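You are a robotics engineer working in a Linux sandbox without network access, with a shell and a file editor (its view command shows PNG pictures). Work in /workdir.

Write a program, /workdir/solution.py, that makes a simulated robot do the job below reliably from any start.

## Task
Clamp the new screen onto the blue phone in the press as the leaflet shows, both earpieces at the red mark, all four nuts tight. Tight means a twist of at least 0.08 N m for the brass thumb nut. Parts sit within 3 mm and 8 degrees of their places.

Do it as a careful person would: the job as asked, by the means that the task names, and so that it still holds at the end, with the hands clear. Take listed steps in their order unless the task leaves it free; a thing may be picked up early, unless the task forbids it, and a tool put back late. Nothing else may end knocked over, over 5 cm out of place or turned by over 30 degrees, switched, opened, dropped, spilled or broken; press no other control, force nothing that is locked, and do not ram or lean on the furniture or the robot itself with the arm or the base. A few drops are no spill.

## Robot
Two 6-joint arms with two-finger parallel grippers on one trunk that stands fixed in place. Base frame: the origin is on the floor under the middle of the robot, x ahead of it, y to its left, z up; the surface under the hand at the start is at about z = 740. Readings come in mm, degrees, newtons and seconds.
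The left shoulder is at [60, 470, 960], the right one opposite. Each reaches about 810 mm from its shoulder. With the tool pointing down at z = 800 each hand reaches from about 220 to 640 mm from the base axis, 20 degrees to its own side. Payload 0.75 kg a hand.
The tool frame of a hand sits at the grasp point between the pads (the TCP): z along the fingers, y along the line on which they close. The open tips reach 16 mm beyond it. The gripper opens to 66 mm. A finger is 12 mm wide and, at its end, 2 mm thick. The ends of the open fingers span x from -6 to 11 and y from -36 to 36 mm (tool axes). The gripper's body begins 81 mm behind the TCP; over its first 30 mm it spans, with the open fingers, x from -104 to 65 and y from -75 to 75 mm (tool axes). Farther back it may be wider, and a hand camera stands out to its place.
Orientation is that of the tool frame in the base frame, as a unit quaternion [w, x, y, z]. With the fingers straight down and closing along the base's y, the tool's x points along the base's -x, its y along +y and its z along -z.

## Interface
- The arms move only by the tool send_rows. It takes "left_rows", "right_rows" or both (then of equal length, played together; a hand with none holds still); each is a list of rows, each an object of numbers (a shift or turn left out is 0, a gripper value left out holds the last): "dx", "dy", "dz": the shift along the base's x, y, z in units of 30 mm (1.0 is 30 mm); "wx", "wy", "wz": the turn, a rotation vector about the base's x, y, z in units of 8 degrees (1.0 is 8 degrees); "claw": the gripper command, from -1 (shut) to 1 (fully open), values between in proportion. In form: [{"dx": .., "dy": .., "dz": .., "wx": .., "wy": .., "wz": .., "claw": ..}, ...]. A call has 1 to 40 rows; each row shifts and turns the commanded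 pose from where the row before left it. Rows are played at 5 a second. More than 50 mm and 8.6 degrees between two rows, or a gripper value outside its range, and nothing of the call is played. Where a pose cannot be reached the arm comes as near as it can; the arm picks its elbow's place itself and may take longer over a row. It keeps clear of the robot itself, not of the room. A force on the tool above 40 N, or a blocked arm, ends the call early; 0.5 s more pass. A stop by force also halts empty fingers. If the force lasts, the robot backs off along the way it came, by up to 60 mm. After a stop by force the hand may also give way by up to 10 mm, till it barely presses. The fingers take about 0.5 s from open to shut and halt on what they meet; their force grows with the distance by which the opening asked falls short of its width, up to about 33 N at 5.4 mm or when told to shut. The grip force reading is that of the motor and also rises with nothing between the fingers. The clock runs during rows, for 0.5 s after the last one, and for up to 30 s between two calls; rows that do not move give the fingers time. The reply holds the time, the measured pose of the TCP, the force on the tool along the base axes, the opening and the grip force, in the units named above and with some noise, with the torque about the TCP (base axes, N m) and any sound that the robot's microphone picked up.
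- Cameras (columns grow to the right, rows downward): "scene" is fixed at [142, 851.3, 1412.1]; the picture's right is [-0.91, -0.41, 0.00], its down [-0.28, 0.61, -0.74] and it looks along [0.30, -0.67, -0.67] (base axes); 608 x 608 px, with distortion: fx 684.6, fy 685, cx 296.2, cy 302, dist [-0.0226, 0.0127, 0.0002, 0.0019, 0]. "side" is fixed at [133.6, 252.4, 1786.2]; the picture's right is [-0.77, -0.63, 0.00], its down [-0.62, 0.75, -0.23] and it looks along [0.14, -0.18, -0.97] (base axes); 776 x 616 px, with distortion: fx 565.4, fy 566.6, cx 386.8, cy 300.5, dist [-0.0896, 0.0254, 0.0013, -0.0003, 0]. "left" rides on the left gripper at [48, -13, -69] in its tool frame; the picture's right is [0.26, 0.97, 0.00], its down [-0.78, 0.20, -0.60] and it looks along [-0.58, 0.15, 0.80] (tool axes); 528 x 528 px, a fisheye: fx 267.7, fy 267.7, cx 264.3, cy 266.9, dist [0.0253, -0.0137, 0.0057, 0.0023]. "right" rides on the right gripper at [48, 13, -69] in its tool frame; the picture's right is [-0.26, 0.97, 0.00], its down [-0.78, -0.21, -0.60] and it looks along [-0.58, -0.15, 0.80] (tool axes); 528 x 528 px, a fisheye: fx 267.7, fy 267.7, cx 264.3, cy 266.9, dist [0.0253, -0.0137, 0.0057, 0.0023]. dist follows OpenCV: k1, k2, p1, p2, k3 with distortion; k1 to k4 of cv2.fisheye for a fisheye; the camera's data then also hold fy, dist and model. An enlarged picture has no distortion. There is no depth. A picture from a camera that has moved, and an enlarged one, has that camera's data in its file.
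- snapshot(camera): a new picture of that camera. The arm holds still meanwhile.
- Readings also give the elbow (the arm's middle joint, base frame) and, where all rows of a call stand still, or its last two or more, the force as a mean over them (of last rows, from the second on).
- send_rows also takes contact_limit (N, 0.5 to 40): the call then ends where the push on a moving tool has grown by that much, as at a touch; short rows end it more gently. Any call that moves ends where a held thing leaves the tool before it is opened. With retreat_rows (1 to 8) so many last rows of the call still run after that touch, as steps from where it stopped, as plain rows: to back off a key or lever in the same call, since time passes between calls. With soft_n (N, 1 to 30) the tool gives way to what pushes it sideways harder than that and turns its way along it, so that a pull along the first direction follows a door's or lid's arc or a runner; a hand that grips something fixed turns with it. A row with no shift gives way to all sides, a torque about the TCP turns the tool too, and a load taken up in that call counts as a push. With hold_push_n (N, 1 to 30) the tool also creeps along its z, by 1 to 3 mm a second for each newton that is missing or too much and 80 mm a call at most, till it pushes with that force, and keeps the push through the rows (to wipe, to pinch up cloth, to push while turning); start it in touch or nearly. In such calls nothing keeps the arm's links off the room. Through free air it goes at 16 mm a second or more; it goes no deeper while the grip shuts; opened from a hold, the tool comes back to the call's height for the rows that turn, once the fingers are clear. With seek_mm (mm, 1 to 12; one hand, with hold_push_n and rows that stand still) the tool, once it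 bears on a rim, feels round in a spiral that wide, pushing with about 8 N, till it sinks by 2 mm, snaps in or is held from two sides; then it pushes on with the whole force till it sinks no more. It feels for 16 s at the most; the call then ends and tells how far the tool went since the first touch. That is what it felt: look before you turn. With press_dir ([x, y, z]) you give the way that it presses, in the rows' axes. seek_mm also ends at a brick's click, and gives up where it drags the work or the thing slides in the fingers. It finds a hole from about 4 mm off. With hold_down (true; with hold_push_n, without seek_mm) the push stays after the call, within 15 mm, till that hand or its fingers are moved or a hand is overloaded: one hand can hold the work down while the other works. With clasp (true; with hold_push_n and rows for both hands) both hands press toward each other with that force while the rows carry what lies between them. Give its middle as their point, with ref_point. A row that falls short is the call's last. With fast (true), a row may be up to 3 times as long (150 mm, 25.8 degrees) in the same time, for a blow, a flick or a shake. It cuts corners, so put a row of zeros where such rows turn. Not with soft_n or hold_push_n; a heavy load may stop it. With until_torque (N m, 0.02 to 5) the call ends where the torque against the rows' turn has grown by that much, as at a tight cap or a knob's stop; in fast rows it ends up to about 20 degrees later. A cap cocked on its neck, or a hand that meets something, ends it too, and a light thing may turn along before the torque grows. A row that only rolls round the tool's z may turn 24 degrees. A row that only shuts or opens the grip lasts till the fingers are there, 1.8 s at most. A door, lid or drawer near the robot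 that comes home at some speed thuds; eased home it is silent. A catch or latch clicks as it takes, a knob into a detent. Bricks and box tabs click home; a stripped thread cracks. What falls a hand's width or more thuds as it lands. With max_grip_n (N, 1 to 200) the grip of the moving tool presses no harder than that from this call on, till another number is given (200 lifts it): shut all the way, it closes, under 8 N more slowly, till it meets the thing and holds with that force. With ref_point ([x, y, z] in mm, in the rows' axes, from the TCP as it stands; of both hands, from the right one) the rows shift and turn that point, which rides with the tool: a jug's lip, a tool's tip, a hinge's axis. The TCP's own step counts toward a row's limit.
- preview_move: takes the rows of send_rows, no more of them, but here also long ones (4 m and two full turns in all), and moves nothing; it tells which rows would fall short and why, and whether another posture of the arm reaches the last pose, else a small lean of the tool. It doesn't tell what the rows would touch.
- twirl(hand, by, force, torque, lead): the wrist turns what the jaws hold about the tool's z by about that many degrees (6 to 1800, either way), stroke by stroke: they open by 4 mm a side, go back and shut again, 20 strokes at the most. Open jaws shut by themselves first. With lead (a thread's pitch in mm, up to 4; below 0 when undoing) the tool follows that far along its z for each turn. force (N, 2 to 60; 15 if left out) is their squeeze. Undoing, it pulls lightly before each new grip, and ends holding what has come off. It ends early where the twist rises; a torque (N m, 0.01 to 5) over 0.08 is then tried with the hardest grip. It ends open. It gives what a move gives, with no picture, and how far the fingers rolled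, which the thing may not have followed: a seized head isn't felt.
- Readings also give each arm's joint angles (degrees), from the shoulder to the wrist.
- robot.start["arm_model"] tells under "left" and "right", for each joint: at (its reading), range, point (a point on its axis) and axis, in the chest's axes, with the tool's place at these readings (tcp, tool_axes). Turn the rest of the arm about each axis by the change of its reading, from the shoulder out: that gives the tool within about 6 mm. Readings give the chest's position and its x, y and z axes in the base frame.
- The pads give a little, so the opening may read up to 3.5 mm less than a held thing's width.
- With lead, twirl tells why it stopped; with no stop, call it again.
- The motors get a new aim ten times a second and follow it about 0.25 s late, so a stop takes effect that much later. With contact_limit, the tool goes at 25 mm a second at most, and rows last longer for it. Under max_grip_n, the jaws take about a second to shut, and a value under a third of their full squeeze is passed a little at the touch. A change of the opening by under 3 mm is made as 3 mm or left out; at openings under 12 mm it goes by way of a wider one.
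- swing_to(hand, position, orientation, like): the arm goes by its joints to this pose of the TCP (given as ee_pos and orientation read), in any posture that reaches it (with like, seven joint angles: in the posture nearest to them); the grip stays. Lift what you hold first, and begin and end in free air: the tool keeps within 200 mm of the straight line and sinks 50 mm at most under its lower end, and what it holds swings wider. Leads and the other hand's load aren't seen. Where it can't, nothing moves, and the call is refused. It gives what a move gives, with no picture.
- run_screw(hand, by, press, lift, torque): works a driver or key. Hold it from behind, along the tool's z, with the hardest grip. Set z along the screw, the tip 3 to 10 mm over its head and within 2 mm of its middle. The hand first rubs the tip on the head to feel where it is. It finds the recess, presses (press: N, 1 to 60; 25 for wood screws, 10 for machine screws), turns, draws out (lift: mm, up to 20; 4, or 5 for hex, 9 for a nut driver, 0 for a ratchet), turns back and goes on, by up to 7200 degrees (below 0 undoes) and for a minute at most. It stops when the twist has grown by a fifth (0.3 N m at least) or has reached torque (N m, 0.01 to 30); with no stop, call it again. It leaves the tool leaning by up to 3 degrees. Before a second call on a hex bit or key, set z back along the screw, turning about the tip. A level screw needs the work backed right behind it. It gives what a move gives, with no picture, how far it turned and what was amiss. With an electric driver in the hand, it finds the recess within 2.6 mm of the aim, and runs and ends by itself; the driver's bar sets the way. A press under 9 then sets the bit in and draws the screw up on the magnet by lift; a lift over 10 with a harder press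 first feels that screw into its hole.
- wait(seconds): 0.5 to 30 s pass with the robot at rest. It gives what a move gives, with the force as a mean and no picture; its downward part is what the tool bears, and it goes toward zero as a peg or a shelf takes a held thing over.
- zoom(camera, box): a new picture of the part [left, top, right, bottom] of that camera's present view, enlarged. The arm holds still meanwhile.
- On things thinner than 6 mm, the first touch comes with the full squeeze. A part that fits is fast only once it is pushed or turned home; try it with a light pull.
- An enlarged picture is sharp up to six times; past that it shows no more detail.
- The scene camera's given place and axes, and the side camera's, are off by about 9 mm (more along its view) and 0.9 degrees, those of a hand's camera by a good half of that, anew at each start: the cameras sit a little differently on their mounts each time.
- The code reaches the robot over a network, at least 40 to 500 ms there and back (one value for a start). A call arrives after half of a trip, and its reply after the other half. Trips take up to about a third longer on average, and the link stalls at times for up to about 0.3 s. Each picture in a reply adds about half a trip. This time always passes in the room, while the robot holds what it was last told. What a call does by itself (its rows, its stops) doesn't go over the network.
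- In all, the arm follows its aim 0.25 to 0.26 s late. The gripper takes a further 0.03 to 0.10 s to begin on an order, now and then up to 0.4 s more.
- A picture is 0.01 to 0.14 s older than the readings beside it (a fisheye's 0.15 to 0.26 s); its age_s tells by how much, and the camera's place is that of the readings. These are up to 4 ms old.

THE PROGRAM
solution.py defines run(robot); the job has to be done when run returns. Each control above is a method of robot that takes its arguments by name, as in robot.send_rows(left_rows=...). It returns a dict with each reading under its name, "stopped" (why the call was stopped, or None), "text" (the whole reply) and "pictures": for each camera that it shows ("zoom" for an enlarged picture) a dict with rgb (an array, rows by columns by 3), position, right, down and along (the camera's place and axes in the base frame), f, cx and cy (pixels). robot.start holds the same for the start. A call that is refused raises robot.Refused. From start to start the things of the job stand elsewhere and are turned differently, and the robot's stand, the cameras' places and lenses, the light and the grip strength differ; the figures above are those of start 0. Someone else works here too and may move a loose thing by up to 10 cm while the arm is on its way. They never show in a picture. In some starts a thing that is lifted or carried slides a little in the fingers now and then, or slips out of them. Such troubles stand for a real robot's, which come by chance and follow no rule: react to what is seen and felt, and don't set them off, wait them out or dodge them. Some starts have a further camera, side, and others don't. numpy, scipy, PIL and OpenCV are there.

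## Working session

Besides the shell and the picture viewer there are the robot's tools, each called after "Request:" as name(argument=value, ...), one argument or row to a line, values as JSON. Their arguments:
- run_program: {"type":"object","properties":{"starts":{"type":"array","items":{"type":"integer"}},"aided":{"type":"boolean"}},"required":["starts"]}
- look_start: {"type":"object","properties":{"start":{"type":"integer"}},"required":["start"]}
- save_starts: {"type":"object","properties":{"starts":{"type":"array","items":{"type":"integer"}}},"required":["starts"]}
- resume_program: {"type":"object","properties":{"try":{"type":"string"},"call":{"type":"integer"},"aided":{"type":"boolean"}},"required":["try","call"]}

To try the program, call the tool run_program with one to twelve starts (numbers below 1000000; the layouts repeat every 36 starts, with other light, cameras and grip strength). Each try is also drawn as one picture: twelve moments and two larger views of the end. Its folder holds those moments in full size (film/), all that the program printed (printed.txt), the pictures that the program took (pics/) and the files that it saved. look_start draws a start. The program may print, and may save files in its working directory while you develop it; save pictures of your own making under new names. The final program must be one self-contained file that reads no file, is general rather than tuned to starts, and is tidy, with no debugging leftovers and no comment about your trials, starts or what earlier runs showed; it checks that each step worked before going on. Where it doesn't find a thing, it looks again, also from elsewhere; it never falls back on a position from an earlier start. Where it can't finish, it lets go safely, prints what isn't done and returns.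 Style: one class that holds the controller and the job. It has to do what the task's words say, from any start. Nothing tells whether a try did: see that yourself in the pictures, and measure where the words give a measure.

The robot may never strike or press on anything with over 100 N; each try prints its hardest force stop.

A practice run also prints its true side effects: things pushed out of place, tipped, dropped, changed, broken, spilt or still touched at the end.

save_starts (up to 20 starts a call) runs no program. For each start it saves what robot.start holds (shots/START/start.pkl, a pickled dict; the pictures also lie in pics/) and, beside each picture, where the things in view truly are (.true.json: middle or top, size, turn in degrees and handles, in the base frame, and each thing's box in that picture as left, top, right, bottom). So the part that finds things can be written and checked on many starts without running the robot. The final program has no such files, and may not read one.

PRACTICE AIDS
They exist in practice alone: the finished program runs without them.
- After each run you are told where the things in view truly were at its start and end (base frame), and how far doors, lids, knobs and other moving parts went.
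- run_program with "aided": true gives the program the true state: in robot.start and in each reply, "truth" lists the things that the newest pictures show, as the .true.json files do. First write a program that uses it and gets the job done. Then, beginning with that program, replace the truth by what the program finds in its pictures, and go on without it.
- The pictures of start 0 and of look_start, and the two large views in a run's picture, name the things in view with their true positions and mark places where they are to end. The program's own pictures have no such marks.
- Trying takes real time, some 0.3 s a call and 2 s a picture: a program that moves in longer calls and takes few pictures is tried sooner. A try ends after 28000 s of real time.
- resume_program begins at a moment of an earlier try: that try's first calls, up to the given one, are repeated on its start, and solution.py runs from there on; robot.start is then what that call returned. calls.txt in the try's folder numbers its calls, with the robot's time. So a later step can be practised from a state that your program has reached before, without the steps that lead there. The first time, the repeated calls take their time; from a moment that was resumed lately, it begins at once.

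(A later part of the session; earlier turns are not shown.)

```bash
cd /workdir; wc -l src/*.py; ls runs | tail -20; ls runs/060_start23 | head -50; ls runs/060_start28 | head -50
```

```text
  712 src/a_head.py
  207 src/b_control.py
  131 src/c_look.py
  126 src/d_find.py
  219 src/e_plan.py
  250 src/f_handle.py
  197 src/g_job.py
 1842 total
057_start47
057_start53
057_start74
057_start81
058_start112
058_start158
059_start18
059_start19
059_start20
059_start21
059_start22
059_start23
059_start24
059_start25
059_start26
059_start27
059_start28
059_start29
060_start23
060_start28
c114.pkl
c144.pkl
c175.pkl
c78.pkl
calls.txt
drives.pkl
film
film.png
fits
pics
printed.txt
solution.py
c113.pkl
c136.pkl
c155.pkl
c179.pkl
c203.pkl
c242.pkl
c274.pkl
c312.pkl
c377.pkl
c404.pkl
c429.pkl
c452.pkl
c482.pkl
c510.pkl
c549.pkl
c75.pkl
c95.pkl
calls.txt
drives.pkl
film
film.png
fits
pics
printed.txt
solution.py
```

```bash
cd /workdir; cat src/a_head.py
```

```text
"""Clamp a new screen onto a phone in a screen press, with two arms and their hand cameras.

Lengths are in mm and angles in degrees; poses are 4 x 4 matrices in the base frame unless
said otherwise. A part's frame lies in the middle of its underside, the press's in the middle
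of its top face, with x toward the red mark.
"""
from collections import Counter
from contextlib import suppress
from functools import cache, partial
from itertools import islice, pairwise, product, takewhile

import cv2
import numpy as np
from scipy.optimize import least_squares
from scipy.spatial import ConvexHull
from scipy.spatial.transform import Rotation


class Trouble(Exception):
    """A step has not worked."""


class Record:
    """A bundle of named values."""

    def __init__(self, **values):
        self.__dict__.update(values)


# ---------------------------------------------------------------------- rigid motions

def turn(x=0.0, y=0.0, z=0.0):
    """The pose that turns by this rotation vector."""
    pose = np.eye(4)
    pose[:3, :3] = cv2.Rodrigues(np.radians([x, y, z]))[0]
    return pose


def shift(x=0.0, y=0.0, z=0.0):
    pose = np.eye(4)
    pose[:3, 3] = x, y, z
    return pose


def inv(pose):
    back = np.eye(4)
    back[:3, :3] = pose[:3, :3].T
    back[:3, 3] = -pose[:3, :3].T @ pose[:3, 3]
    return back


def carry(pose, points):
    return np.asarray(points, float) @ pose[:3, :3].T + pose[:3, 3]


def twist(pose):
    """Shift and rotation vector of a pose."""
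    return np.r_[pose[:3, 3], Rotation.from_matrix(pose[:3, :3]).as_rotvec(degrees=True)]


def untwist(vector):
    return shift(*vector[:3]) @ turn(*vector[3:])


def gap(start, end):
    """Shift and turn along the base axes that take one pose to another."""
    return np.r_[end[:3, 3] - start[:3, 3], twist(end @ inv(start))[3:]]


def unit(vector):
    return vector / np.maximum(np.linalg.norm(vector, axis=-1, keepdims=True), 1e-9)


def heading(pose):
    return np.degrees(np.arctan2(pose[1, 0], pose[0, 0]))


def tilt(pose):
    return np.degrees(np.arccos(np.clip(pose[2, 2], -1, 1)))


def level(x, y, z, yaw=0.0):
    return shift(x, y, z) @ turn(z=yaw)


def rotation(pose):
    return shift(*-pose[:3, 3]) @ pose


def apart(a, b):
    """Distance between two poses, seen from above."""
    return np.hypot(*(a[:2, 3] - b[:2, 3]))


def wrap(angle, period=360):
    return (angle + period / 2) % period - period / 2


# ---------------------------------------------------------------------- shapes

# Tints weigh the four channels of a balanced image: red, green, blue and brass.
BRIGHT = np.array([1.0, 1, 1, 0]) / 3
DARK = -BRIGHT
STEEL = BRIGHT.copy()
RED = np.array([1.0, -1, 0, 0])
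GREEN = np.array([-0.5, 1, -0.5, 0])
BLUE = np.array([-1.0, 0, 1, 0])
WARM = -BLUE
YELLOW = np.array([0.5, 0.5, -1, 0])
SILVER = 0.6 * BRIGHT + BLUE
BRASS = np.array([0.0, 0, 0, 1])


def rect(hx, hy, radius=0.0, at=(0, 0)):
    if not radius:
        return np.array([(hx, hy), (-hx, hy), (-hx, -hy), (hx, -hy)], float) + at
    arc = np.radians(np.linspace(0, 90, 6))
    return np.vstack([corner + radius * np.c_[np.cos(arc + k * np.pi / 2), np.sin(arc + k * np.pi / 2)]
                      for k, corner in enumerate(rect(hx - radius, hy - radius))]) + at


def box(x0, x1, y0, y1):
    return rect((x1 - x0) / 2, (y1 - y0) / 2, at=((x0 + x1) / 2, (y0 + y1) / 2))


def disc(radius, at=(0, 0), count=20):
    arc = np.arange(count) * 2 * np.pi / count
    return radius * np.c_[np.cos(arc), np.sin(arc)] + at


def layers(*rings):
    return np.vstack([np.c_[ring, np.full(len(ring), z)] for ring, z in rings])


def prism(ring, bottom, top):
    return layers((ring, bottom), (ring, top))


def solid(points, tint=None, weight=1.0, floor=-1e9, step=2.0, opaque=True, glossy=False):
    """A convex body. It stands out by its tint, or by darkness too if glossy; its outline counts above floor."""
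    hull = ConvexHull(points)
    edges = [(*np.delete(face, k), f, g) for f, face in enumerate(hull.simplices)
             for k, g in enumerate(hull.neighbors[f]) if f < g]
    return Record(points=points, middle=points.mean(0), faces=hull.equations, edges=np.array(edges),
                  planes=np.unique(hull.equations.round(6), axis=0),
                  tint=tint, weight=weight, floor=floor, step=step, opaque=opaque, glossy=glossy)


def mark(ring, z, tint, weight=1.0, step=2.0):
    """A patch of colour or the mouth of a hole."""
    return solid(prism(ring, z, z + 0.02), tint, weight, step=step, opaque=False)


def silhouette(body, eye):
    """Points on a body's outline as seen from eye, with the directions along it and out of it."""
    front = body.faces[:, :3] @ eye + body.faces[:, 3] > 0
    edges = body.edges[front[body.edges[:, 2]] != front[body.edges[:, 3]]]
    a, b = body.points[edges[:, 0]], body.points[edges[:, 1]]
    ends = np.cumsum(np.linalg.norm(b - a, axis=1))
    run = np.arange(body.step / 2, ends[-1] if len(ends) else 0, body.step)
    k = np.searchsorted(ends, run)
    along = unit(b - a)[k]
    points = b[k] - along * (ends[k] - run)[:, None]
    out = unit(np.cross(along, points - eye))
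    out *= np.sign(((points - body.middle) * out).sum(1))[:, None]
    keep = points[:, 2] > body.floor
    return points[keep], along[keep], out[keep]


def pierced(body, eye, points, reach=1.0):
    """Which sight lines from eye to the points meet the body."""
    start = body.planes[:, :3] @ eye + body.planes[:, 3]
    rate = (points - eye) @ body.planes[:, :3].T
    share = -start / np.where(np.abs(rate) < 1e-9, 1e-9, rate)
    enter = np.where(rate < 0, share, 0).max(1)
    leave = np.where(rate >= 0, share, reach).min(1)
    return enter < np.minimum(leave, reach)


def outline(shape, pose, others=()):
    """The visible outline of a shape at a pose in the camera's frame, among other shapes."""
    eye = inv(pose)[:3, 3]
    parts = [(k, *silhouette(body, eye)) for k, body in enumerate(shape) if body.tint is not None]
    owner = np.concatenate([np.full(len(part[1]), part[0]) for part in parts])
    points, along, out = (np.vstack([part[i] for part in parts]) for i in (1, 2, 3))
    hidden = np.zeros(len(points), bool)
    for k, body in enumerate(shape):
        if body.opaque:
            hit = pierced(body, eye, points + 0.05 * out, 0.998)
            alike = np.array([other.tint is body.tint for other in shape])[owner] & (owner != k)
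            for side in (0.05, 1.0) if alike.any() else ():
                hit |= alike & pierced(body, eye, points + side * out, 9.0)
            hidden |= hit & (owner != k)
    for other, where in others:
        across = inv(where) @ pose
        for body, side in product(other, (-1.0, 1.5)):
            if body.opaque:
                hidden |= pierced(body, carry(across, eye), carry(across, points + side * out), 0.995)
    owner = owner[~hidden]
    tints = np.array([np.zeros(4) if body.tint is None else body.tint for body in shape])
    return Record(points=points[~hidden], along=along[~hidden], out=out[~hidden], tint=tints[owner],
                  weight=np.array([body.weight for body in shape])[owner],
                  glossy=np.array([body.glossy for body in shape])[owner])


# ---------------------------------------------------------------------- pictures

SPANS = 9, 6, 4, 3, 2, 1.2, 0.8, 0.6


def project(pic, points):
    """Pixels of points in the camera's frame, for a fisheye picture or an enlarged one."""
    x, y, z = np.moveaxis(points, -1, 0)
    if pic.get('model') == 'fisheye':
        radius = np.hypot(x, y)
        angle = np.arctan2(radius, z)
        gain = angle * np.polyval(np.r_[pic['dist'][::-1], 1], angle * angle) / np.maximum(radius, 1e-9)
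    else:
        gain = 1 / np.maximum(z, 1e-3)
    return np.stack([pic['cx'] + pic['f'] * gain * x, pic['cy'] + pic.get('fy', pic['f']) * gain * y], -1) - 0.5


def in_picture(pic, pixels, margin=4):
    rows, columns = pic['rgb'].shape[:2]
    inside = ((pixels > margin) & (pixels < [columns - 1 - margin, rows - 1 - margin])).all(-1)
    if pic.get('model') == 'fisheye':
        inside &= np.hypot(pixels[..., 0] - pic['cx'], pixels[..., 1] - pic['cy']) < 1.1 * pic['f'] - margin
    return inside


def sample(image, pixels):
    pixels = np.clip(pixels, -9, 9999).astype(np.float32)
    return cv2.remap(image, pixels[..., 0], pixels[..., 1], cv2.INTER_LINEAR, borderMode=cv2.BORDER_REPLICATE)


def colour_cast(pic):
    """The tint that a camera gives the grey table."""
    colours = pic['rgb'][20:200, 100:430].reshape(-1, 3).astype(float)
    bright = colours.mean(1)
    grey = (bright > 0.8 * np.percentile(bright, 60)) & (np.ptp(colours, axis=1) < 0.22 * bright) & (bright < 235)
    cast = np.median(colours[grey], 0) if grey.sum() > 100 else np.ones(3)
    return cast / cast.mean()


def balance(pic, cast):
    """Add the picture's image, in which the table is about 1 in every colour; brass is yellow or glints."""
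    image = cv2.GaussianBlur(pic['rgb'].astype(np.float32), (0, 0), 0.7) / np.float32(cast)
    image /= max(np.percentile(image[::4, ::4].mean(2), 75), 60)
    pic['image'] = np.dstack([image, np.maximum(image @ np.float32(YELLOW[:3]), image.mean(2) - 0.85)])
    return pic


def find_edges(pic, rim, pose, span):
    """For each point of an outline, the nearest edge of the right tint within span."""
    def pixels(points):
        return project(pic, carry(pose, points))

    centre = pixels(rim.points)
    slope = np.stack([pixels(rim.points + 0.01 * axis) - centre for axis in np.eye(3)], -1) / 0.01
    tangent = unit(np.einsum('nij,nj->ni', slope, rim.along))
    normal = tangent[:, ::-1] * [1, -1]
    lever = np.einsum('ni,nij->nj', normal, slope)
    scale = (lever * rim.out).sum(1)
    normal, lever, scale = normal * np.sign(scale)[:, None], lever * np.sign(scale)[:, None], np.abs(scale)
    reach = np.clip(span * scale, 2.0, 45.0)[:, None]
    run = np.arange(-np.ceil(reach.max()) - 2, np.ceil(reach.max()) + 2.1, 0.5)
    line = centre[:, None] + normal[:, None] * run[:, None]
    profile = sum(sample(pic['image'], line + side * tangent[:, None]) for side in (-1, 0, 1)) / 3
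    change = np.pad(profile[:, :-4] - profile[:, 4:], ((0, 0), (2, 2), (0, 0)))
    fall = np.maximum(np.einsum('nsc,nc->ns', change, rim.tint), 0.7 * rim.glossy[:, None] * (change @ DARK))
    peak = (fall >= np.roll(fall, 1, 1)) & (fall > np.roll(fall, -1, 1)) & in_picture(pic, line)
    merit = fall * peak * (1 - 0.7 * (run / reach) ** 2) * (np.abs(run) <= reach)
    n, k = np.arange(len(merit)), np.clip(merit.argmax(1), 3, len(run) - 4)
    before, top, after = fall[n, k - 1], fall[n, k], fall[n, k + 1]
    miss = run[k] + 0.25 * np.clip((before - after) / np.minimum(before - 2 * top + after, -1e-6), -1, 1)
    seen = in_picture(pic, centre)
    strength = np.clip((merit[n, k] - 0.02) / 0.08, 0, 1) * seen
    return miss, np.c_[lever, np.radians(np.cross(rim.points, lever))], scale, strength, seen


def fit(pic, shape, guess, prior, others, spans):
    """Fit a shape's outline to a picture, from a guess with this prior weight; poses are in the camera's frame."""
    pose = guess
    for span in spans:
        rim = outline(shape, pose, others)
        if len(rim.points) < 8:
            return Record(pose=guess, info=prior, hits=0.0, share=0.0)
        miss, rows, scale, strength, seen = find_edges(pic, rim, pose, span)
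        base = strength * rim.weight / (0.25 + (0.25 * scale) ** 2)
        away, step = twist(inv(guess) @ pose), np.zeros(6)
        for width in (1.0, 0.7, 0.5, 0.35, 0.35):
            weight = base / (1 + ((miss - rows @ step) / np.maximum(width * span * scale, 0.5)) ** 2) ** 2
            info = (rows.T * weight) @ rows + prior
            step = np.linalg.solve(info, (rows.T * weight) @ miss - prior @ away)
        pose = pose @ untwist(step)
    hits = (strength * (np.abs(miss - rows @ step) < np.maximum(0.9, 0.5 * scale))).sum()
    return Record(pose=pose, info=info, hits=hits, share=hits / max(seen.sum(), 1))


def top_view(pic, camera, points):
    """The picture's colours at a grid of points in the base frame; blank where it does not show them."""
    pixels = project(pic, carry(inv(camera), points))
    return sample(pic['image'], pixels) * in_picture(pic, pixels)[..., None]


def coloured(image, colour):
    """Where an image lies within a colour's ranges of hue, saturation and value."""
    hsv = cv2.cvtColor(image[..., :3].copy(), cv2.COLOR_RGB2HSV)
    hsv[..., 0] = (hsv[..., 0] + 60) % 360 - 60
    return cv2.inRange(hsv, *np.array(colour, float).T) > 0


def level_grid(middle, height, reach, step):
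    run = np.arange(-reach, reach, step)
    return np.stack(np.broadcast_arrays(middle[0] + run[:, None], middle[1] + run, height), -1)


def shadow(shape, pose, eye, grid):
    """The cells of a level grid that a shape hides from an eye."""
    cells = np.zeros(grid.shape[:2], np.uint8)
    for body in shape:
        rays = carry(pose, body.points) - eye
        points = (eye + rays * (grid[0, 0, 2] - eye[2]) / rays[:, 2:] - grid[0, 0]) / (grid[1, 0, 0] - grid[0, 0, 0])
        cv2.fillConvexPoly(cells, cv2.convexHull(np.int32(np.rint(points[:, 1::-1]))), 1)
    return cells


def patches_of(pic, camera, kind, grid, others):
    """Where a small part's colour shows in a level grid, apart from the others that are known."""
    patch = np.float32(coloured(top_view(pic, camera, grid), kind.colour))
    for other in others:
        patch *= 1 - shadow(other.kind.shape, other.pose, camera[:3, 3], grid)
    return patch


def peaks(scores, count, spacing):
    """The best cells of a map of scores."""
    while scores.max() > 0.4 and count:
        i, j = np.unravel_index(scores.argmax(), scores.shape)
        yield scores[i, j], (i, j)
        cv2.circle(scores, (int(j), int(i)), spacing, 0, -1)
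        count -= 1


def blobs(pic, camera, kind, others):
    """Poses on the table where a patch of a small part's colour and size shows, with their scores."""
    grid = level_grid(camera[:2, 3], TABLE + kind.height / 2, 290, 2)
    radius = np.hypot(*np.mgrid[-34:35:2, -34:35:2])
    inside, around = radius < 8, (radius > 28) & (radius < 34)
    patch = patches_of(pic, camera, kind, grid, others)
    scores = cv2.filter2D(patch, -1, inside / inside.sum() - 2 * around / around.sum())
    return [(score, level(*grid[cell][:2], TABLE) @ resting(kind, np.eye(4))) for score, cell in peaks(scores, 3, 10)]


def match(pic, camera, kind, point, others):
    """For each way that a small part can lie, its poses near a point that best cover a patch of its colour."""
    grid, eye = level_grid(point, point[2], 45, 0.5), camera[:3, 3]
    patch = patches_of(pic, camera, kind, grid, others)
    for rest in kind.rests:
        found = []
        for yaw in range(0, 360, 15 if kind.symmetry or abs(rest[2, 2]) < 0.9 else 360):
            inside = shadow(kind.whole, level(*point, yaw) @ rest, eye, grid)
            around = cv2.dilate(inside, np.ones((9, 9))) - inside
< truncated lines 364-422 >
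... 66.0
WRIST = layers((box(-104, 65, -30, 30), -135), (disc(60), -HAND))
LEANS = range(-42, 43, 7)
STROKE, BIG_STEP, SMALL_STEP = 160.0, 15, 4


def chain(side, joints):
    """The tool's pose at these joint angles, and its rates of shift and turn for each joint."""
    sign, shoulder = SIDE[side], SHOULDER[side]
    waist = turn(z=sign * joints[0])[:3, :3]
    upper = waist @ turn(y=joints[1])[:3, :3]
    fore = upper @ turn(y=joints[2])[:3, :3]
    rolled = fore @ turn(z=sign * joints[3])[:3, :3]
    pose = np.eye(4)
    pose[:3, :3] = rolled @ (turn(y=joints[4]) @ turn(z=sign * joints[5]))[:3, :3]
    elbow = shoulder + upper @ UPPER_ARM
    wrist = elbow + FOREARM * fore[:, 2]
    pose[:3, 3] = wrist + HAND * pose[:3, 2]
    axes = np.array([sign * waist[:, 2], waist[:, 1], waist[:, 1], sign * fore[:, 2], rolled[:, 1],
                     sign * pose[:3, 2]])
    levers = pose[:3, 3] - [shoulder, shoulder, elbow, wrist, wrist, wrist]
    return pose, np.vstack([np.radians(np.cross(axes, levers)).T, axes.T])


def joints_for(side, pose):
    """Joint angles for a pose of the tool; an elbow angle of 0 says that it is out of reach."""
    wrist = pose[:3, 3] - HAND * pose[:3, 2] - SHOULDER[side]
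    upper, span = np.linalg.norm(UPPER_ARM), np.linalg.norm(wrist)
    if span > upper + FOREARM - 0.01:
        return np.zeros(6)
    crank = np.arctan2(UPPER_ARM[0], UPPER_ARM[2])
    waist, shoulder, elbow = np.degrees([
        np.arctan2(wrist[1], wrist[0]),
        np.arccos(wrist[2] / span) - np.arccos((upper ** 2 + span ** 2 - FOREARM ** 2) / (2 * upper * span)) - crank,
        np.pi - np.arccos((upper ** 2 + FOREARM ** 2 - span ** 2) / (2 * upper * FOREARM)) + crank])
    rest = inv(turn(z=waist) @ turn(y=shoulder + elbow)) @ pose
    swivel, pitch, roll = np.degrees([np.arctan2(rest[1, 2], rest[0, 2]), np.arccos(np.clip(rest[2, 2], -1, 1)),
                                      np.arctan2(rest[2, 1], -rest[2, 0])])
    return np.array([SIDE[side] * waist, shoulder, elbow, SIDE[side] * swivel, pitch, SIDE[side] * roll])


def pointing(direction, yaw=0.0):
    """The tool's orientation when it leans from straight down, turned by yaw, to this direction."""
    axis = np.cross([0, 0, -1], unit(direction))
    return turn(*unit(axis) * np.degrees(np.arccos(-unit(direction)[2]))) @ turn(z=yaw) @ DOWN


def grip_at(x, y, z, yaw=0.0, lean=0.0, bank=0.0):
    """The tool's pose that has the point between its fingertips at x, y, z."""
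    return level(x, y, z, yaw) @ turn(x=bank) @ turn(y=lean) @ DOWN @ inv(TIPS)


def finger(opening, sign):
    """A finger's cross sections in the tool's frame."""
    return [(box(x0, x1, inner + opening / 2, outer + opening / 2) * [1, sign], z)
            for x0, x1, inner, outer, z in ((-2, 8.5, 0, 2, TIP), (-29, 31, 4, 28, -48), (-31, 31, 5, 29, -64))]


@cache
def hand_points(opening):
    """Points all over the lower side of the fingers, the gripper's body and the camera."""
    points = []
    for sign in (-1, 1):
        for (a, za), (b, zb) in pairwise(finger(opening, sign)):
            for share in np.linspace(0, 1, int((za - zb) / 3) + 2):
                ring, part = a + share * (b - a), np.linspace(0, 1, 10, endpoint=False)[:, None, None]
                ring = (ring + part * (np.roll(ring, 1, 0) - ring)).reshape(-1, 2)
                points.append(layers((ring, za + share * (zb - za))))
    for x0, x1, width, z in ((-37, 37, 76, -73), (37, 68, 25, -66), (-104, -37, 28, -90)):
        points.append(layers((np.array(list(product(np.linspace(x0, x1, 12), np.linspace(-width, width, 21)))), z)))
    return np.vstack(points)


# ---------------------------------------------------------------------- the job's things

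TABLE = 740.0
PRESS_TOP = TABLE + 13.7
RAIL_TOP = TABLE + 12.5
LEDGES = TABLE, RAIL_TOP, RAIL_TOP + 25, RAIL_TOP + 42
CORNERS = [(1, -1), (1, 1), (-1, -1), (-1, 1)]
PEG, PEG_TOP = np.array([70, 37.5]), 13.5
POST, POST_TOP = np.array([30, 44.0]), 51.6
THREAD_START, THREAD_END, PITCH = 48.0, 42.0, 1.0
TEETH, TIGHT = 36, 0.08
FLAT = rect(61.5, 29, 8.3)
GYRATION = 80.0


def flat(thickness, tint, *marks):
    return [solid(prism(FLAT, 0, thickness), tint, floor=thickness - 0.5), *marks]


def kind(name, count, height, width, symmetry, shape, patches, rest=TABLE):
    """A sort of thing: the jaws span its width, its symmetry is the turn that leaves it the same,
    and its patches are colours, each with points on its top that have it."""
    return Record(**locals(), points=np.vstack([body.points for body in shape]), whole=shape, rests=[])


def resting(kind, orientation):
    """The pose in which a thing that is turned so lies on a level top, about the origin."""
    points = carry(orientation, kind.points)
    return shift(*-points[:, :2].mean(0), -points[:, 2].min()) @ orientation


def may_tumble(kind, colour, whole, orientations):
    """Give a small part the shape by which it is known any way up, and the other ways in which it can lie."""
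    kind.colour, kind.whole = colour, whole
    kind.points = np.vstack([body.points for body in whole])
    kind.rests = [np.eye(4), *(resting(kind, orientation) for orientation in orientations)]


def tumbled(kind, pose):
    return kind is BAR_ON_EDGE or bool(kind.rests) and tilt(pose) > 30


def centroid(kind, pose):
    return carry(pose, kind.points).mean(0)


def underside(kind, pose):
    return carry(pose, kind.points)[:, 2].min()


def shape_at(kind, pose):
    return kind.whole if tumbled(kind, pose) else kind.shape


BLACK = (-60, 300), (0, 0.5), (0.05, 0.62)
GREY = (-60, 300), (0, 0.22), (0.6, 9)
LIGHT = (-60, 300), (0, 1), (0.45, 9)
SCARLET = (-20, 13), (0.4, 1), (0.4, 9)
ORANGE = (12, 40), (0.5, 1), (0.4, 9)
GOLD = (36, 70), (0.25, 1), (0.4, 9)
BRONZE = (30, 70), (0.28, 1), (0.2, 9)
GRASS = (100, 170), (0.25, 1), (0.4, 9)
NAVY = (195, 240), (0.12, 1), (0.3, 9)
BARE = (-60, 300), (0, 0.07), (0.55, 1.35)
BORDER, MIDDLE = rect(59.5, 27, 6.3)[::2], disc(1, count=8) * [36, 18]

PRESS = kind('press', 1, 0, 6, 360, [
    solid(layers((rect(87, 67, 4), 0), (rect(88, 68, 5), -1), (rect(88, 68, 5), -12)), DARK, floor=-2, step=3),
    mark(rect(6, 12, 2, (78, 0)), 0.2, RED),
    *(solid(layers((rect(3, 3, at=PEG * c), PEG_TOP), (rect(4, 4, at=PEG * c), PEG_TOP - 1)), STEEL, 0.5, step=1)
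      for c in CORNERS),
    *(solid(layers((disc(2, POST * c), POST_TOP), (disc(3, POST * c), POST_TOP - 1), (disc(3, POST * c), 0)),
            STEEL, 0.5, floor=32, step=1) for c in CORNERS)],
    [(BLACK, np.vstack([rect(78, 58), rect(10, 58)])), (SCARLET, rect(1, 5, at=(78, 0)))], PRESS_TOP)
STOP_BLOCKS = [prism(ring, 0, 24) for ring in (rect(7.9, 7.9), box(0, 21.9, -0.9, 7.9), box(-0.9, 7.9, 0, 21.9))]
STOP = kind('corner stop', 4, 24, 30, 360, [
    *(solid(block, WARM, floor=5, step=1) for block in STOP_BLOCKS),
    mark(rect(4.35, 4.35), 24, BLUE, 0.5, step=1)],
    [(ORANGE, np.array([(12, 3.5), (18, 3.5), (3.5, 12), (3.5, 18)]))])
BAR = kind('clamp bar', 2, 10, 20, 180, [
    solid(prism(rect(56, 10, 3), 0, 10), RED, floor=3),
    *(mark(disc(3.75, (end, 0)), 10, -RED, step=1) for end in (-44, 44))],
    [(SCARLET, np.vstack([rect(32, 5), rect(10, 5)]))])
BAR_ON_EDGE = kind(BAR.name, 2, 20, 10, 180, [solid(prism(rect(56, 5), 0, 20), RED, floor=5)],
                   [(SCARLET, np.vstack([rect(45, 2), rect(15, 2)]))])
NUT = kind('thumb nut', 4, 14, 23.5, 0, [
    solid(prism(disc(11.7, count=36), 0, 14), BRASS, floor=4, step=1),
    mark(disc(3.1), 14, DARK, step=0.7)],
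    [(LIGHT, disc(8, count=8))])
may_tumble(STOP, ((12, 40), (0.45, 1), (0.2, 9)),
           [*(solid(block, WARM, step=1) for block in STOP_BLOCKS),
            *(mark(rect(4.35, 4.35), z, BLUE, 0.5, step=1) for z in (-0.02, 24))],
           [turn(y=90) @ turn(z=-face) for face in (0, 45, 153.4, 180)])
may_tumble(NUT, BRONZE,
           [solid(prism(disc(11.7, count=36), 4, 14), BRASS, step=1), solid(prism(disc(6.6), 0, 4), BRASS, step=1),
            *(mark(disc(3.1), z, DARK, step=0.5) for z in (-0.02, 14))],
           [turn(y=angle) for angle in (38, 90, 180)])
GREEN_PAD = kind('green pad', 1, 3, 58, 180, flat(3, GREEN), [(GRASS, MIDDLE)], RAIL_TOP)
PHONE = kind('phone', 1, 8, 58, 360, flat(8, BLUE, mark(box(8, 18, -21, 21), 7.6, RED, 0.2)),
             [(NAVY, BORDER), (GREY, rect(15, 15, at=(-20, 0)))], RAIL_TOP)
BEZEL = kind('bezel', 1, 2, 58, 180, flat(2, BRIGHT, mark(rect(52, 24, 2), 2, DARK, 0.3)), [(GREY, BORDER)], RAIL_TOP)
SCREEN = kind('screen', 1, 3, 58, 360, flat(3, BRIGHT, mark(box(-50.7, 43, -26, 26), 3, DARK, 0.5),
                                            mark(rect(1.7, 9, 1.5, (54, 0)), 3, DARK, 0.5, step=1)),
              [(BLACK, MIDDLE), (GREY, rect(56, 18))], RAIL_TOP)
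YELLOW_PAD = kind('yellow pad', 1, 6, 58, 180, flat(6, YELLOW), [(GOLD, MIDDLE)], RAIL_TOP)
PLATE = kind('pressure plate', 1, 10, 58, 180,
             [solid(layers((rect(60.8, 28.3, 7.6), 10), (FLAT, 9.3), (FLAT, 0)), SILVER, floor=9, glossy=True)],
             [(GREY, MIDDLE)], RAIL_TOP)
FLATS = [GREEN_PAD, PHONE, BEZEL, SCREEN, YELLOW_PAD, PLATE]
PARTS = [STOP, BAR, NUT, GREEN_PAD, YELLOW_PAD, PHONE, SCREEN, BEZEL, PLATE]
TRAY = kind('tray', 6, 0, 0, 180, [solid(prism(rect(80, 42), -12.5, -8)),
                                   *(solid(prism(rect(8, 42, at=(x, 0)), -8, 0)) for x in (-52, 52))], [], RAIL_TOP)
LOOKOUTS = [(460, 60), (460, -60), (380, 160), (380, -160), (560, 0)]
CELL = 5.0
GRID = np.stack(np.broadcast_arrays(np.arange(0, 800, CELL)[:, None], np.arange(-600, 600, CELL), TABLE), -1)


def footprint(kind, pose, margin=0.0):
    """The cells of the table's grid that a thing covers, with a margin round it."""
    points = carry(pose, kind.points)[:, None, :2] + disc(margin, count=8)
    cells = (points.reshape(-1, 2) - GRID[0, 0, :2])[:, ::-1] / CELL
    return cv2.fillConvexPoly(np.zeros(GRID.shape[:2], np.uint8), cv2.convexHull(np.int32(16 * cells)), 1, shift=4) > 0


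def covered(things, margin=0.0):
    return np.any([footprint(thing.kind, thing.pose, margin) for thing in things], axis=0)


def inland(area):
    """How far each cell of the grid lies inside an area."""
    return CELL * cv2.distanceTransform(np.uint8(area), cv2.DIST_L2, 3)


def places(kind):
    """Where things of a kind are let go, in the press's frame; each place is a list of equally good poses."""
    if kind is STOP:
        return [[level(*PEG * corner, 0, yaw)] for corner, yaw in zip(CORNERS, (90, 180, 0, -90))]
    below, across = list(takewhile(lambda other: other.name != kind.name, [*FLATS, BAR])), kind.name == BAR.name
    height = THREAD_START if kind is NUT else max(3, sum(other.height for other in below) - (len(below) > 1))
    spots = POST * CORNERS if kind is NUT else [(POST[0], 0), (-POST[0], 0)] if across else [(0, 0)]
    yaws = range(90 * across, 360, kind.symmetry or 60)
    return [[level(*spot, height, yaw) for yaw in yaws] for spot in spots]


def grips(kind):
    """The ways to hold a kind of thing: the tool's pose in its frame, its lean, the tips' height and a cost.

    The press is held by a post, a nut on the tool's axis, and a flat part
    best where the fingers pass between the posts.
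    """
    found = []
    for lean in LEANS:
        if kind is PRESS:
            ways = [(*post, 3, yaw) for post, yaw in product(POST * CORNERS, range(0, 360, 45))]
        elif kind is STOP:
            ways = [(3.5, 7, 7, 0), (3.5, 7, 7, 180), (7, 3.5, 7, 90), (7, 3.5, 7, 270)]
        elif kind is NUT:
            ways = [(*spot, 3, 30 * k) for k, spot in enumerate(disc(-TIPS[0, 3], count=12))]
        elif kind.name == BAR.name:
            ways = product((0, -25, 25) if kind is BAR_ON_EDGE else [0], [0], [kind.height - 8], (0, 180))
        else:
            x, y, z = carry(places(kind)[0][0] @ grip_at(0, 0, 1, 0, lean), hand_points(WIDEST)).T
            low, deep = x[(z < POST_TOP) & (np.abs(np.abs(y) - POST[1]) < 4)], max(kind.height - 9.5, -6.5)
            ways = [(x * np.cos(np.radians(yaw)), 0, z, yaw) for x, z, yaw in
                    product((-28, -14, 0, 14, 28, -(low.min() + low.max()) / 2), {deep, max(deep, 0)}, (0, 180))]
        for (x, y, z, yaw), bank in product(ways, (0, -10, 10) if kind.name == BAR.name else [0]):
            lift = 5 * abs(np.sin(np.radians(lean))) + 0.2 * abs(bank)
            found.append(Record(pose=grip_at(x, y, z + lift, yaw, lean, bank), laid=grip_at(x, y, z + lift, yaw, lean),
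                                point=np.array([x, y, 0]), tips=z, lean=np.hypot(lean, bank),
                                style=(z, yaw, lean, bank),
                                cost=abs(lean) + 3 * abs(bank) + 0.4 * abs(x) + 3 * max(0, z - kind.height + 8.5)))
    return found


def outer_grips(kind):
    """Ways to hold a long part off its middle, for where it is hemmed in."""
    offsets = [shift(x, y) for x, y in ((-20, 0), (20, 0), (0, -2), (0, 2))]
    return [Record(pose=offset @ grip.pose, laid=offset @ grip.laid, tips=grip.tips, style=(*grip.style, k),
                   cost=grip.cost + 40) for k, offset in enumerate(offsets) for grip in kind.grips if grip.lean < 25]


def turning_grips(kind, pose):
    """Ways to hold a tumbled part, with the jaws level and square to its axis.

    Each has a rest: how the part can be laid, nearest to upright, by leaning the tool otherwise.
    A bar is laid at such a slant that it tips over.
    """
    if kind is BAR_ON_EDGE:
        yield from (Record(**vars(grip), rest=resting(kind, turn(x=38))) for grip in kind.grips)
        return
    along = np.degrees(np.arctan2(pose[1, 2], pose[0, 2]))
    for yaw, lean, z in product(along + np.arange(0, 360, 30 if tilt(pose) > 160 else 180), LEANS, (6, 10)):
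        turned = turn(z=-yaw) @ rotation(pose)
        points, tipped = carry(turned, kind.points), np.degrees(np.arctan2(turned[0, 2], turned[2, 2]))
        x, y, _ = (points.min(0) + points.max(0)) / 2
        tool = inv(turned) @ grip_at(x - lean / 20, y, points[:, 2].min() + z, 0, lean)
        tip = next(tip for tip in (0, 90, -90, 180) if abs(wrap(lean - tipped + tip)) < LEANS[-1] + 14)
        wanted = wrap(lean - tipped + tip)
        later = np.clip(wanted, LEANS[0], LEANS[-1])
        yield Record(pose=tool, laid=tool, tips=0, style=(z, round(yaw / 30) % 12, lean),
                     cost=max(abs(lean), abs(later)) + 2 * abs(wanted - later) + abs(tip) + 15 * (z - 6),
                     rest=resting(kind, turn(y=later - lean) @ turned))


def tow(pose, hitch, pull):
    """The poses that the press slides through when it is pulled at a point."""
    path, count = [pose], int(np.linalg.norm(pull) / 8) + 1
    for _ in range(count):
        arm, step = path[-1][:3, :3] @ hitch, np.r_[pull, 0] / count
        swing = np.degrees((arm[0] * step[1] - arm[1] * step[0]) / (arm @ arm + GYRATION ** 2))
        path.append(level(*path[-1][:3, 3] + arm + step, heading(path[-1]) + swing) @ shift(*-hitch))
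    return path


for part in PRESS, BAR_ON_EDGE, *PARTS:
    part.grips = grips(part)
```

```bash
cd /workdir; cat src/e_plan.py
```

```text
    # ------------------------------------------------------------------ planning

    def table(self):
        """The cells of the grid that are known to be table."""
        known = cv2.morphologyEx(np.uint8(self.bare), cv2.MORPH_CLOSE, np.ones((3, 3)))
        return cv2.morphologyEx(known, cv2.MORPH_OPEN, np.ones((7, 7))) > 0

    def clearance(self, thing, pose, grip):
        """How far the hand, open for a thing at this pose, stays from the table and all that stands round it."""
        points, room = hand_points(min(WIDEST, thing.kind.width + 14)), 9.0
        margins = 0.07 * (TIP - points[:, 2]) - 3
        points = carry(pose @ grip, points)
        if (points[:, 2] < TABLE + margins).any():
            return 0.0
        points[:, 2] = np.maximum(points[:, 2], 6 + (underside(thing.kind, pose) if thing.kind.rests else pose[2, 3]))
        for other in [self.press, *self.trays, *self.things]:
            if other is not thing and apart(other.pose, pose) < 220:
                local = carry(inv(other.pose), points)
                for body in other.kind.shape:
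                    near = local[((local > body.points.min(0) - 9) & (local < body.points.max(0) + 9)).all(1)]
                    if body.opaque and len(near):
                        room = min(room, (near @ body.planes[:, :3].T + body.planes[:, 3]).max(1).min())
        return room

    def upright(self, kind):
        return {(hand, grip): grip.cost for hand in self.hands for grip in kind.grips if not grip.lean}

    def holds(self, thing, pose, ways=None, lifting=False):
        """The cost of each way, a hand and a grip, in which a thing can be lifted from a pose or laid there."""
        costs = {}
        for hand, grip in product(self.hands, thing.kind.grips) if ways is None else ways:
            held, tool = (pose, grip.pose) if lifting else (shift(z=max(0, -grip.tips)) @ pose, grip.laid)
            if all(self.reaches(hand, shift(z=z) @ held @ tool, 5) for z in (0, 50)):
                room, joints = self.clearance(thing, held, tool), joints_for(hand.side, held @ tool)
                strain = max(0, 45 - joints[2]) + max(0, 35 - joints[4]) + max(0, abs(joints[5]) - 140) / 3
                doubt = 30 * lifting * max(0, self.failures[thing.kind.name, hand, grip.style] - 1)
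                if room > 1:
                    costs[hand, grip] = grip.cost + 5 * max(0, 6 - room) + strain + doubt
        return costs

    def lifts(self, thing, pose):
        """The cost of each way to lift a thing, however it lies."""
        kind = thing.kind
        choices = [turning_grips(kind, pose) if tumbled(kind, pose) else kind.grips]
        choices += [outer_grips(kind)] if kind is BAR or kind in FLATS else []
        costs = (self.holds(thing, pose, product(self.hands, grips), lifting=True) for grips in choices)
        return next(filter(None, costs), {})

    def free_places(self, thing, near, keep_off, rest, step):
        """Poses with room for a thing, and their detours; first those near a point and well inside the table."""
        others = [self.press, *self.trays, *(other for other in self.things if other is not thing)]
        free = self.table() & ~covered(others) & ~keep_off
        cells = free & (GRID[..., 0] < self.stands[0][0, 3]) & (np.indices(free.shape) % 3 == 0).all(0)
        spots = GRID[cells]
        distances = np.linalg.norm(spots[:, :2] - near, axis=1) + 2 * np.maximum(0, 70 - inland(self.table())[cells])
        for k, yaw in product(np.argsort(distances), range(0, 360, step)):
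            pose = level(*spots[k], yaw) @ rest
            if free[footprint(thing.kind, pose, 12)].all():
                yield pose, distances[k] - distances.min()

    def rightings(self, thing, keep_off):
        """Moves that stand a tumbled part upright, or else lay it where it can be turned further."""
        first, moves = self.lifts(thing, thing.pose), []
        for way in sorted(first, key=first.get)[:6]:
            hand, grip = way
            places = islice(self.free_places(thing, (350, -200 * SIDE[hand.side]), keep_off, grip.rest, 30), 0, 1500, 5)
            options = ((pose, cost) for pose, _ in places for cost in self.holds(thing, pose, [way]).values())
            for pose, cost in islice(options, 16):
                later = min(self.lifts(thing, pose).values(), default=400)
                moves.append(Record(step=self.lay_aside, thing=thing, way=way, goal=pose,
                                    cost=first[way] + cost + later))
        return moves

    def stopovers(self, thing, onward, keep_off=np.False_):
        """Moves that lay a thing on the table, where it can be taken up again in one of the onward ways."""
        def varied(costs):
            best = {(way[0], way[1].style): way for way in sorted(costs, key=costs.get, reverse=True)}
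            return {way: costs[way] for way in best.values()}

        if tumbled(thing.kind, thing.pose):
            return self.rightings(thing, keep_off)
        first, onward, moves = varied(self.lifts(thing, thing.pose)), varied(onward), []
        one_arm = {hand for hand, _ in first} & {hand for hand, _ in onward}
        near, step = thing.pose[:2, 3] if one_arm else (150, 0), 30 if thing.kind.symmetry else 360
        for pose, detour in self.free_places(thing, near, keep_off, np.eye(4), step) if first else ():
            later = [cost + onward[way] for way, cost in self.holds(thing, pose, onward, lifting=True).items()]
            moves += [Record(step=self.lay_aside, thing=thing, way=way, goal=pose,
                             cost=40 + cost + first[way] + min(later) + detour / 20)
                      for way, cost in (self.holds(thing, pose, first) if later else {}).items()]
            if len(moves) > 300:
                break
        return moves

    def in_the_way(self, area):
        return [thing for thing in self.things if thing.slot is None and area[footprint(thing.kind, thing.pose)].any()]

    def moves_out_of(self, area, spared=None):
        """Moves that take a loose thing out of an area of the table."""
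        keep_off = cv2.dilate(np.uint8(area), np.ones((9, 9))) > 0
        choices = (self.stopovers(thing, self.upright(thing.kind), keep_off) for thing in self.in_the_way(area)
                   if thing is not spared)
        return next(filter(None, choices), [])

    def make_room(self, thing, onward):
        """Moves that let the hand get at a thing, and clear a place for its stopover."""
        hemmed = footprint(thing.kind, thing.pose, 45) & (not self.lifts(thing, thing.pose))
        everything = self.things
        self.things = [other for other in everything if other is thing or other.slot is not None or other.kind in FLATS]
        areas = [footprint(thing.kind, move.goal, 35) | hemmed for move in self.stopovers(thing, onward)]
        self.things = everything
        return self.moves_out_of(min(areas, key=lambda area: len(self.in_the_way(area))), thing) if areas else []

    def free_slots(self, kind):
        taken = [thing.slot for thing in self.all_of(kind) if thing.slot is not None]
        return [slot for place in places(kind) for slot in place if all(apart(slot, other) > 20 for other in taken)]

    def nudges(self, thing):
        """Moves that push a flat part into its slot, if it leans on the stops there with one long edge."""
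        moves = []
        for slot in self.free_slots(thing.kind):
            goal = self.press.pose @ slot
            along, across, _, roll, _, yaw = twist(inv(goal) @ thing.pose)
            if abs(along) < 8 and 3 < abs(across) < 20 and 15 < abs(roll) < 45 and abs(yaw) < 12:
                for (hand, grip), cost in self.holds(thing, goal).items():
                    tool = inv(thing.pose) @ goal @ shift(0, across, 4 - grip.tips) @ grip.laid
                    doubt = 60 * self.failures[thing.kind.name, hand, None]
                    moves.append(Record(step=self.nudge, thing=thing, goal=slot, cost=cost + doubt,
                                        way=(hand, Record(pose=tool, tips=-28, style=None))))
        return moves

    def plan(self, kind):
        """The best next move for getting one more thing of a kind into the press."""
        slots = self.free_slots(kind)
        loose = [thing for thing in self.all_of(kind) if thing.slot is None]
        ways = self.upright(kind) if kind is NUT else None
        ends = [self.holds(loose[0], self.press.pose @ slot, ways) for slot in slots]
        onward = {way: min(end.get(way, 999) for end in ends) for way in set().union(*ends)}
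        fallen, moves = [thing for thing in loose if tumbled(thing.kind, thing.pose)], []
        loose = fallen or loose
        for thing in () if fallen else loose:
            starts = self.holds(thing, thing.pose, onward, lifting=True)
            choice = len({hand for hand, _ in starts})
            moves += [Record(step=self.fit_in, thing=thing, way=way, goal=slot,
                             cost=starts[way] + end[way] + 10 * choice)
                      for slot, end in zip(slots, ends) for way in starts.keys() & end]
        moves += self.nudges(loose[0]) if kind in FLATS else []
        for (search_for, bearable), thing in product(((self.stopovers, 85), (self.make_room, 900)), loose):
            if onward and all(move.cost > bearable for move in moves):
                moves += search_for(thing, onward)
        if not moves:
            raise Trouble(f'there is no way to get the {kind.name} into the press')
        return min(moves, key=lambda move: move.cost)

    def awkwardness(self, pose):
        """How badly the arms would have to stretch, for the nuts and the flat parts, with the press at a pose."""
        def stretch(point, shoulder):
            return np.hypot(*(point - shoulder)[:2]) - 570

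        cost = 0.0
        for post in carry(pose, layers((POST * CORNERS, 0))):
            beyond = min(stretch(post, shoulder) for shoulder in SHOULDER.values())
            cost += 0.5 * max(0, beyond) + 3 * max(0, beyond - 12)
        for thing in self.things:
            if thing.kind in (PHONE, SCREEN) and thing.slot is None:
                wrist = carry(pose, [(36 if thing.kind is PHONE else 64) * -np.sign(pose[0, 0]), 0, 0])
                cost += np.interp(stretch(wrist, SHOULDER['left' if thing.pose[1, 3] > pose[1, 3] else 'right']),
                                  [0, 12, 28, 200], [0, 5, 40, 70])
        return cost

    def displacement(self, pose):
        """How badly the press at a pose is out of its own place."""
        away, turned = apart(pose, self.stands[0]), abs(wrap(heading(pose) - heading(self.stands[0])))
        return away / 4 + 3 * max(0, away - 36) + 3 * max(0, turned - 18)

    def hitches(self, handles):
        """The points of the press at which it can be pulled by these things, each with its ways to take hold."""
        found = {}
        for thing in handles:
            local = inv(self.press.pose) @ thing.pose
            for grip in thing.kind.grips:
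                if grip.lean < 25 and self.clearance(thing, thing.pose, grip.pose) > 2:
                    ways = found.setdefault(tuple(carry(local, grip.point) * [1, 1, 0]), [])
                    ways += [Record(hand=hand, thing=thing, grip=grip, tool=local @ grip.pose) for hand in self.hands]
        return found

    def plan_pulls(self, handles, badness):
        """The series of pulls at these things that lessens the badness of the press's pose at the least cost."""
        room, hitches = inland(self.table() & ~covered(self.trays)), self.hitches(handles)
        rim = layers((np.vstack([rect(88, 68), rect(88, 23), rect(30, 68)]), 0))

        def crowding(pose):
            cells = np.clip(np.rint((carry(pose, rim) - GRID[0, 0])[:, :2] / CELL), 0, np.array(room.shape) - 1)
            turned = abs(wrap(heading(pose) - heading(self.stands[0])))
            return 2 * np.maximum(0, 12 - room[tuple(np.int32(cells.T))]).sum() + max(0, turned - 15)

        def manned(option):
            first, last = option.path[0], option.path[-1]
            for way in sorted(hitches[option.hitch], key=lambda way: (
                    way.grip.cost + 40 * abs((first @ way.tool)[:2, 0] @ option.direction), way.hand.side)):
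                tools = (shift(z=z) @ pose @ way.tool for pose in (first, last) for z in (0, 50))
                if all(self.reaches(way.hand, tool, 15) for tool in tools):
                    option.pulls = [*option.pulls, Record(path=option.path, **vars(way))]
                    return True
            return False

        best = Record(pulls=[], path=[self.press.pose], spent=0.0, cost=badness(self.press.pose))
        beam = [best]
        for _ in range(4):
            options = []
            for before, hitch, direction, length in product(beam, hitches, disc(1, count=16), (20, 40, 65)):
                path = tow(before.path[-1], np.array(hitch), length * direction)
                tighter = max(map(crowding, path[1::2] + path[-1:])) - crowding(path[0])
                spent = before.spent + 8 + length / 30 + max(0, tighter)
                options.append(Record(pulls=before.pulls, hitch=hitch, direction=direction, path=path,
                                      spent=spent, cost=spent + badness(path[-1])))
            beam = list(islice(filter(manned, sorted(options, key=lambda option: option.cost)), 10))
            best = min([best, *beam], key=lambda option: option.cost)
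        return best.pulls
```

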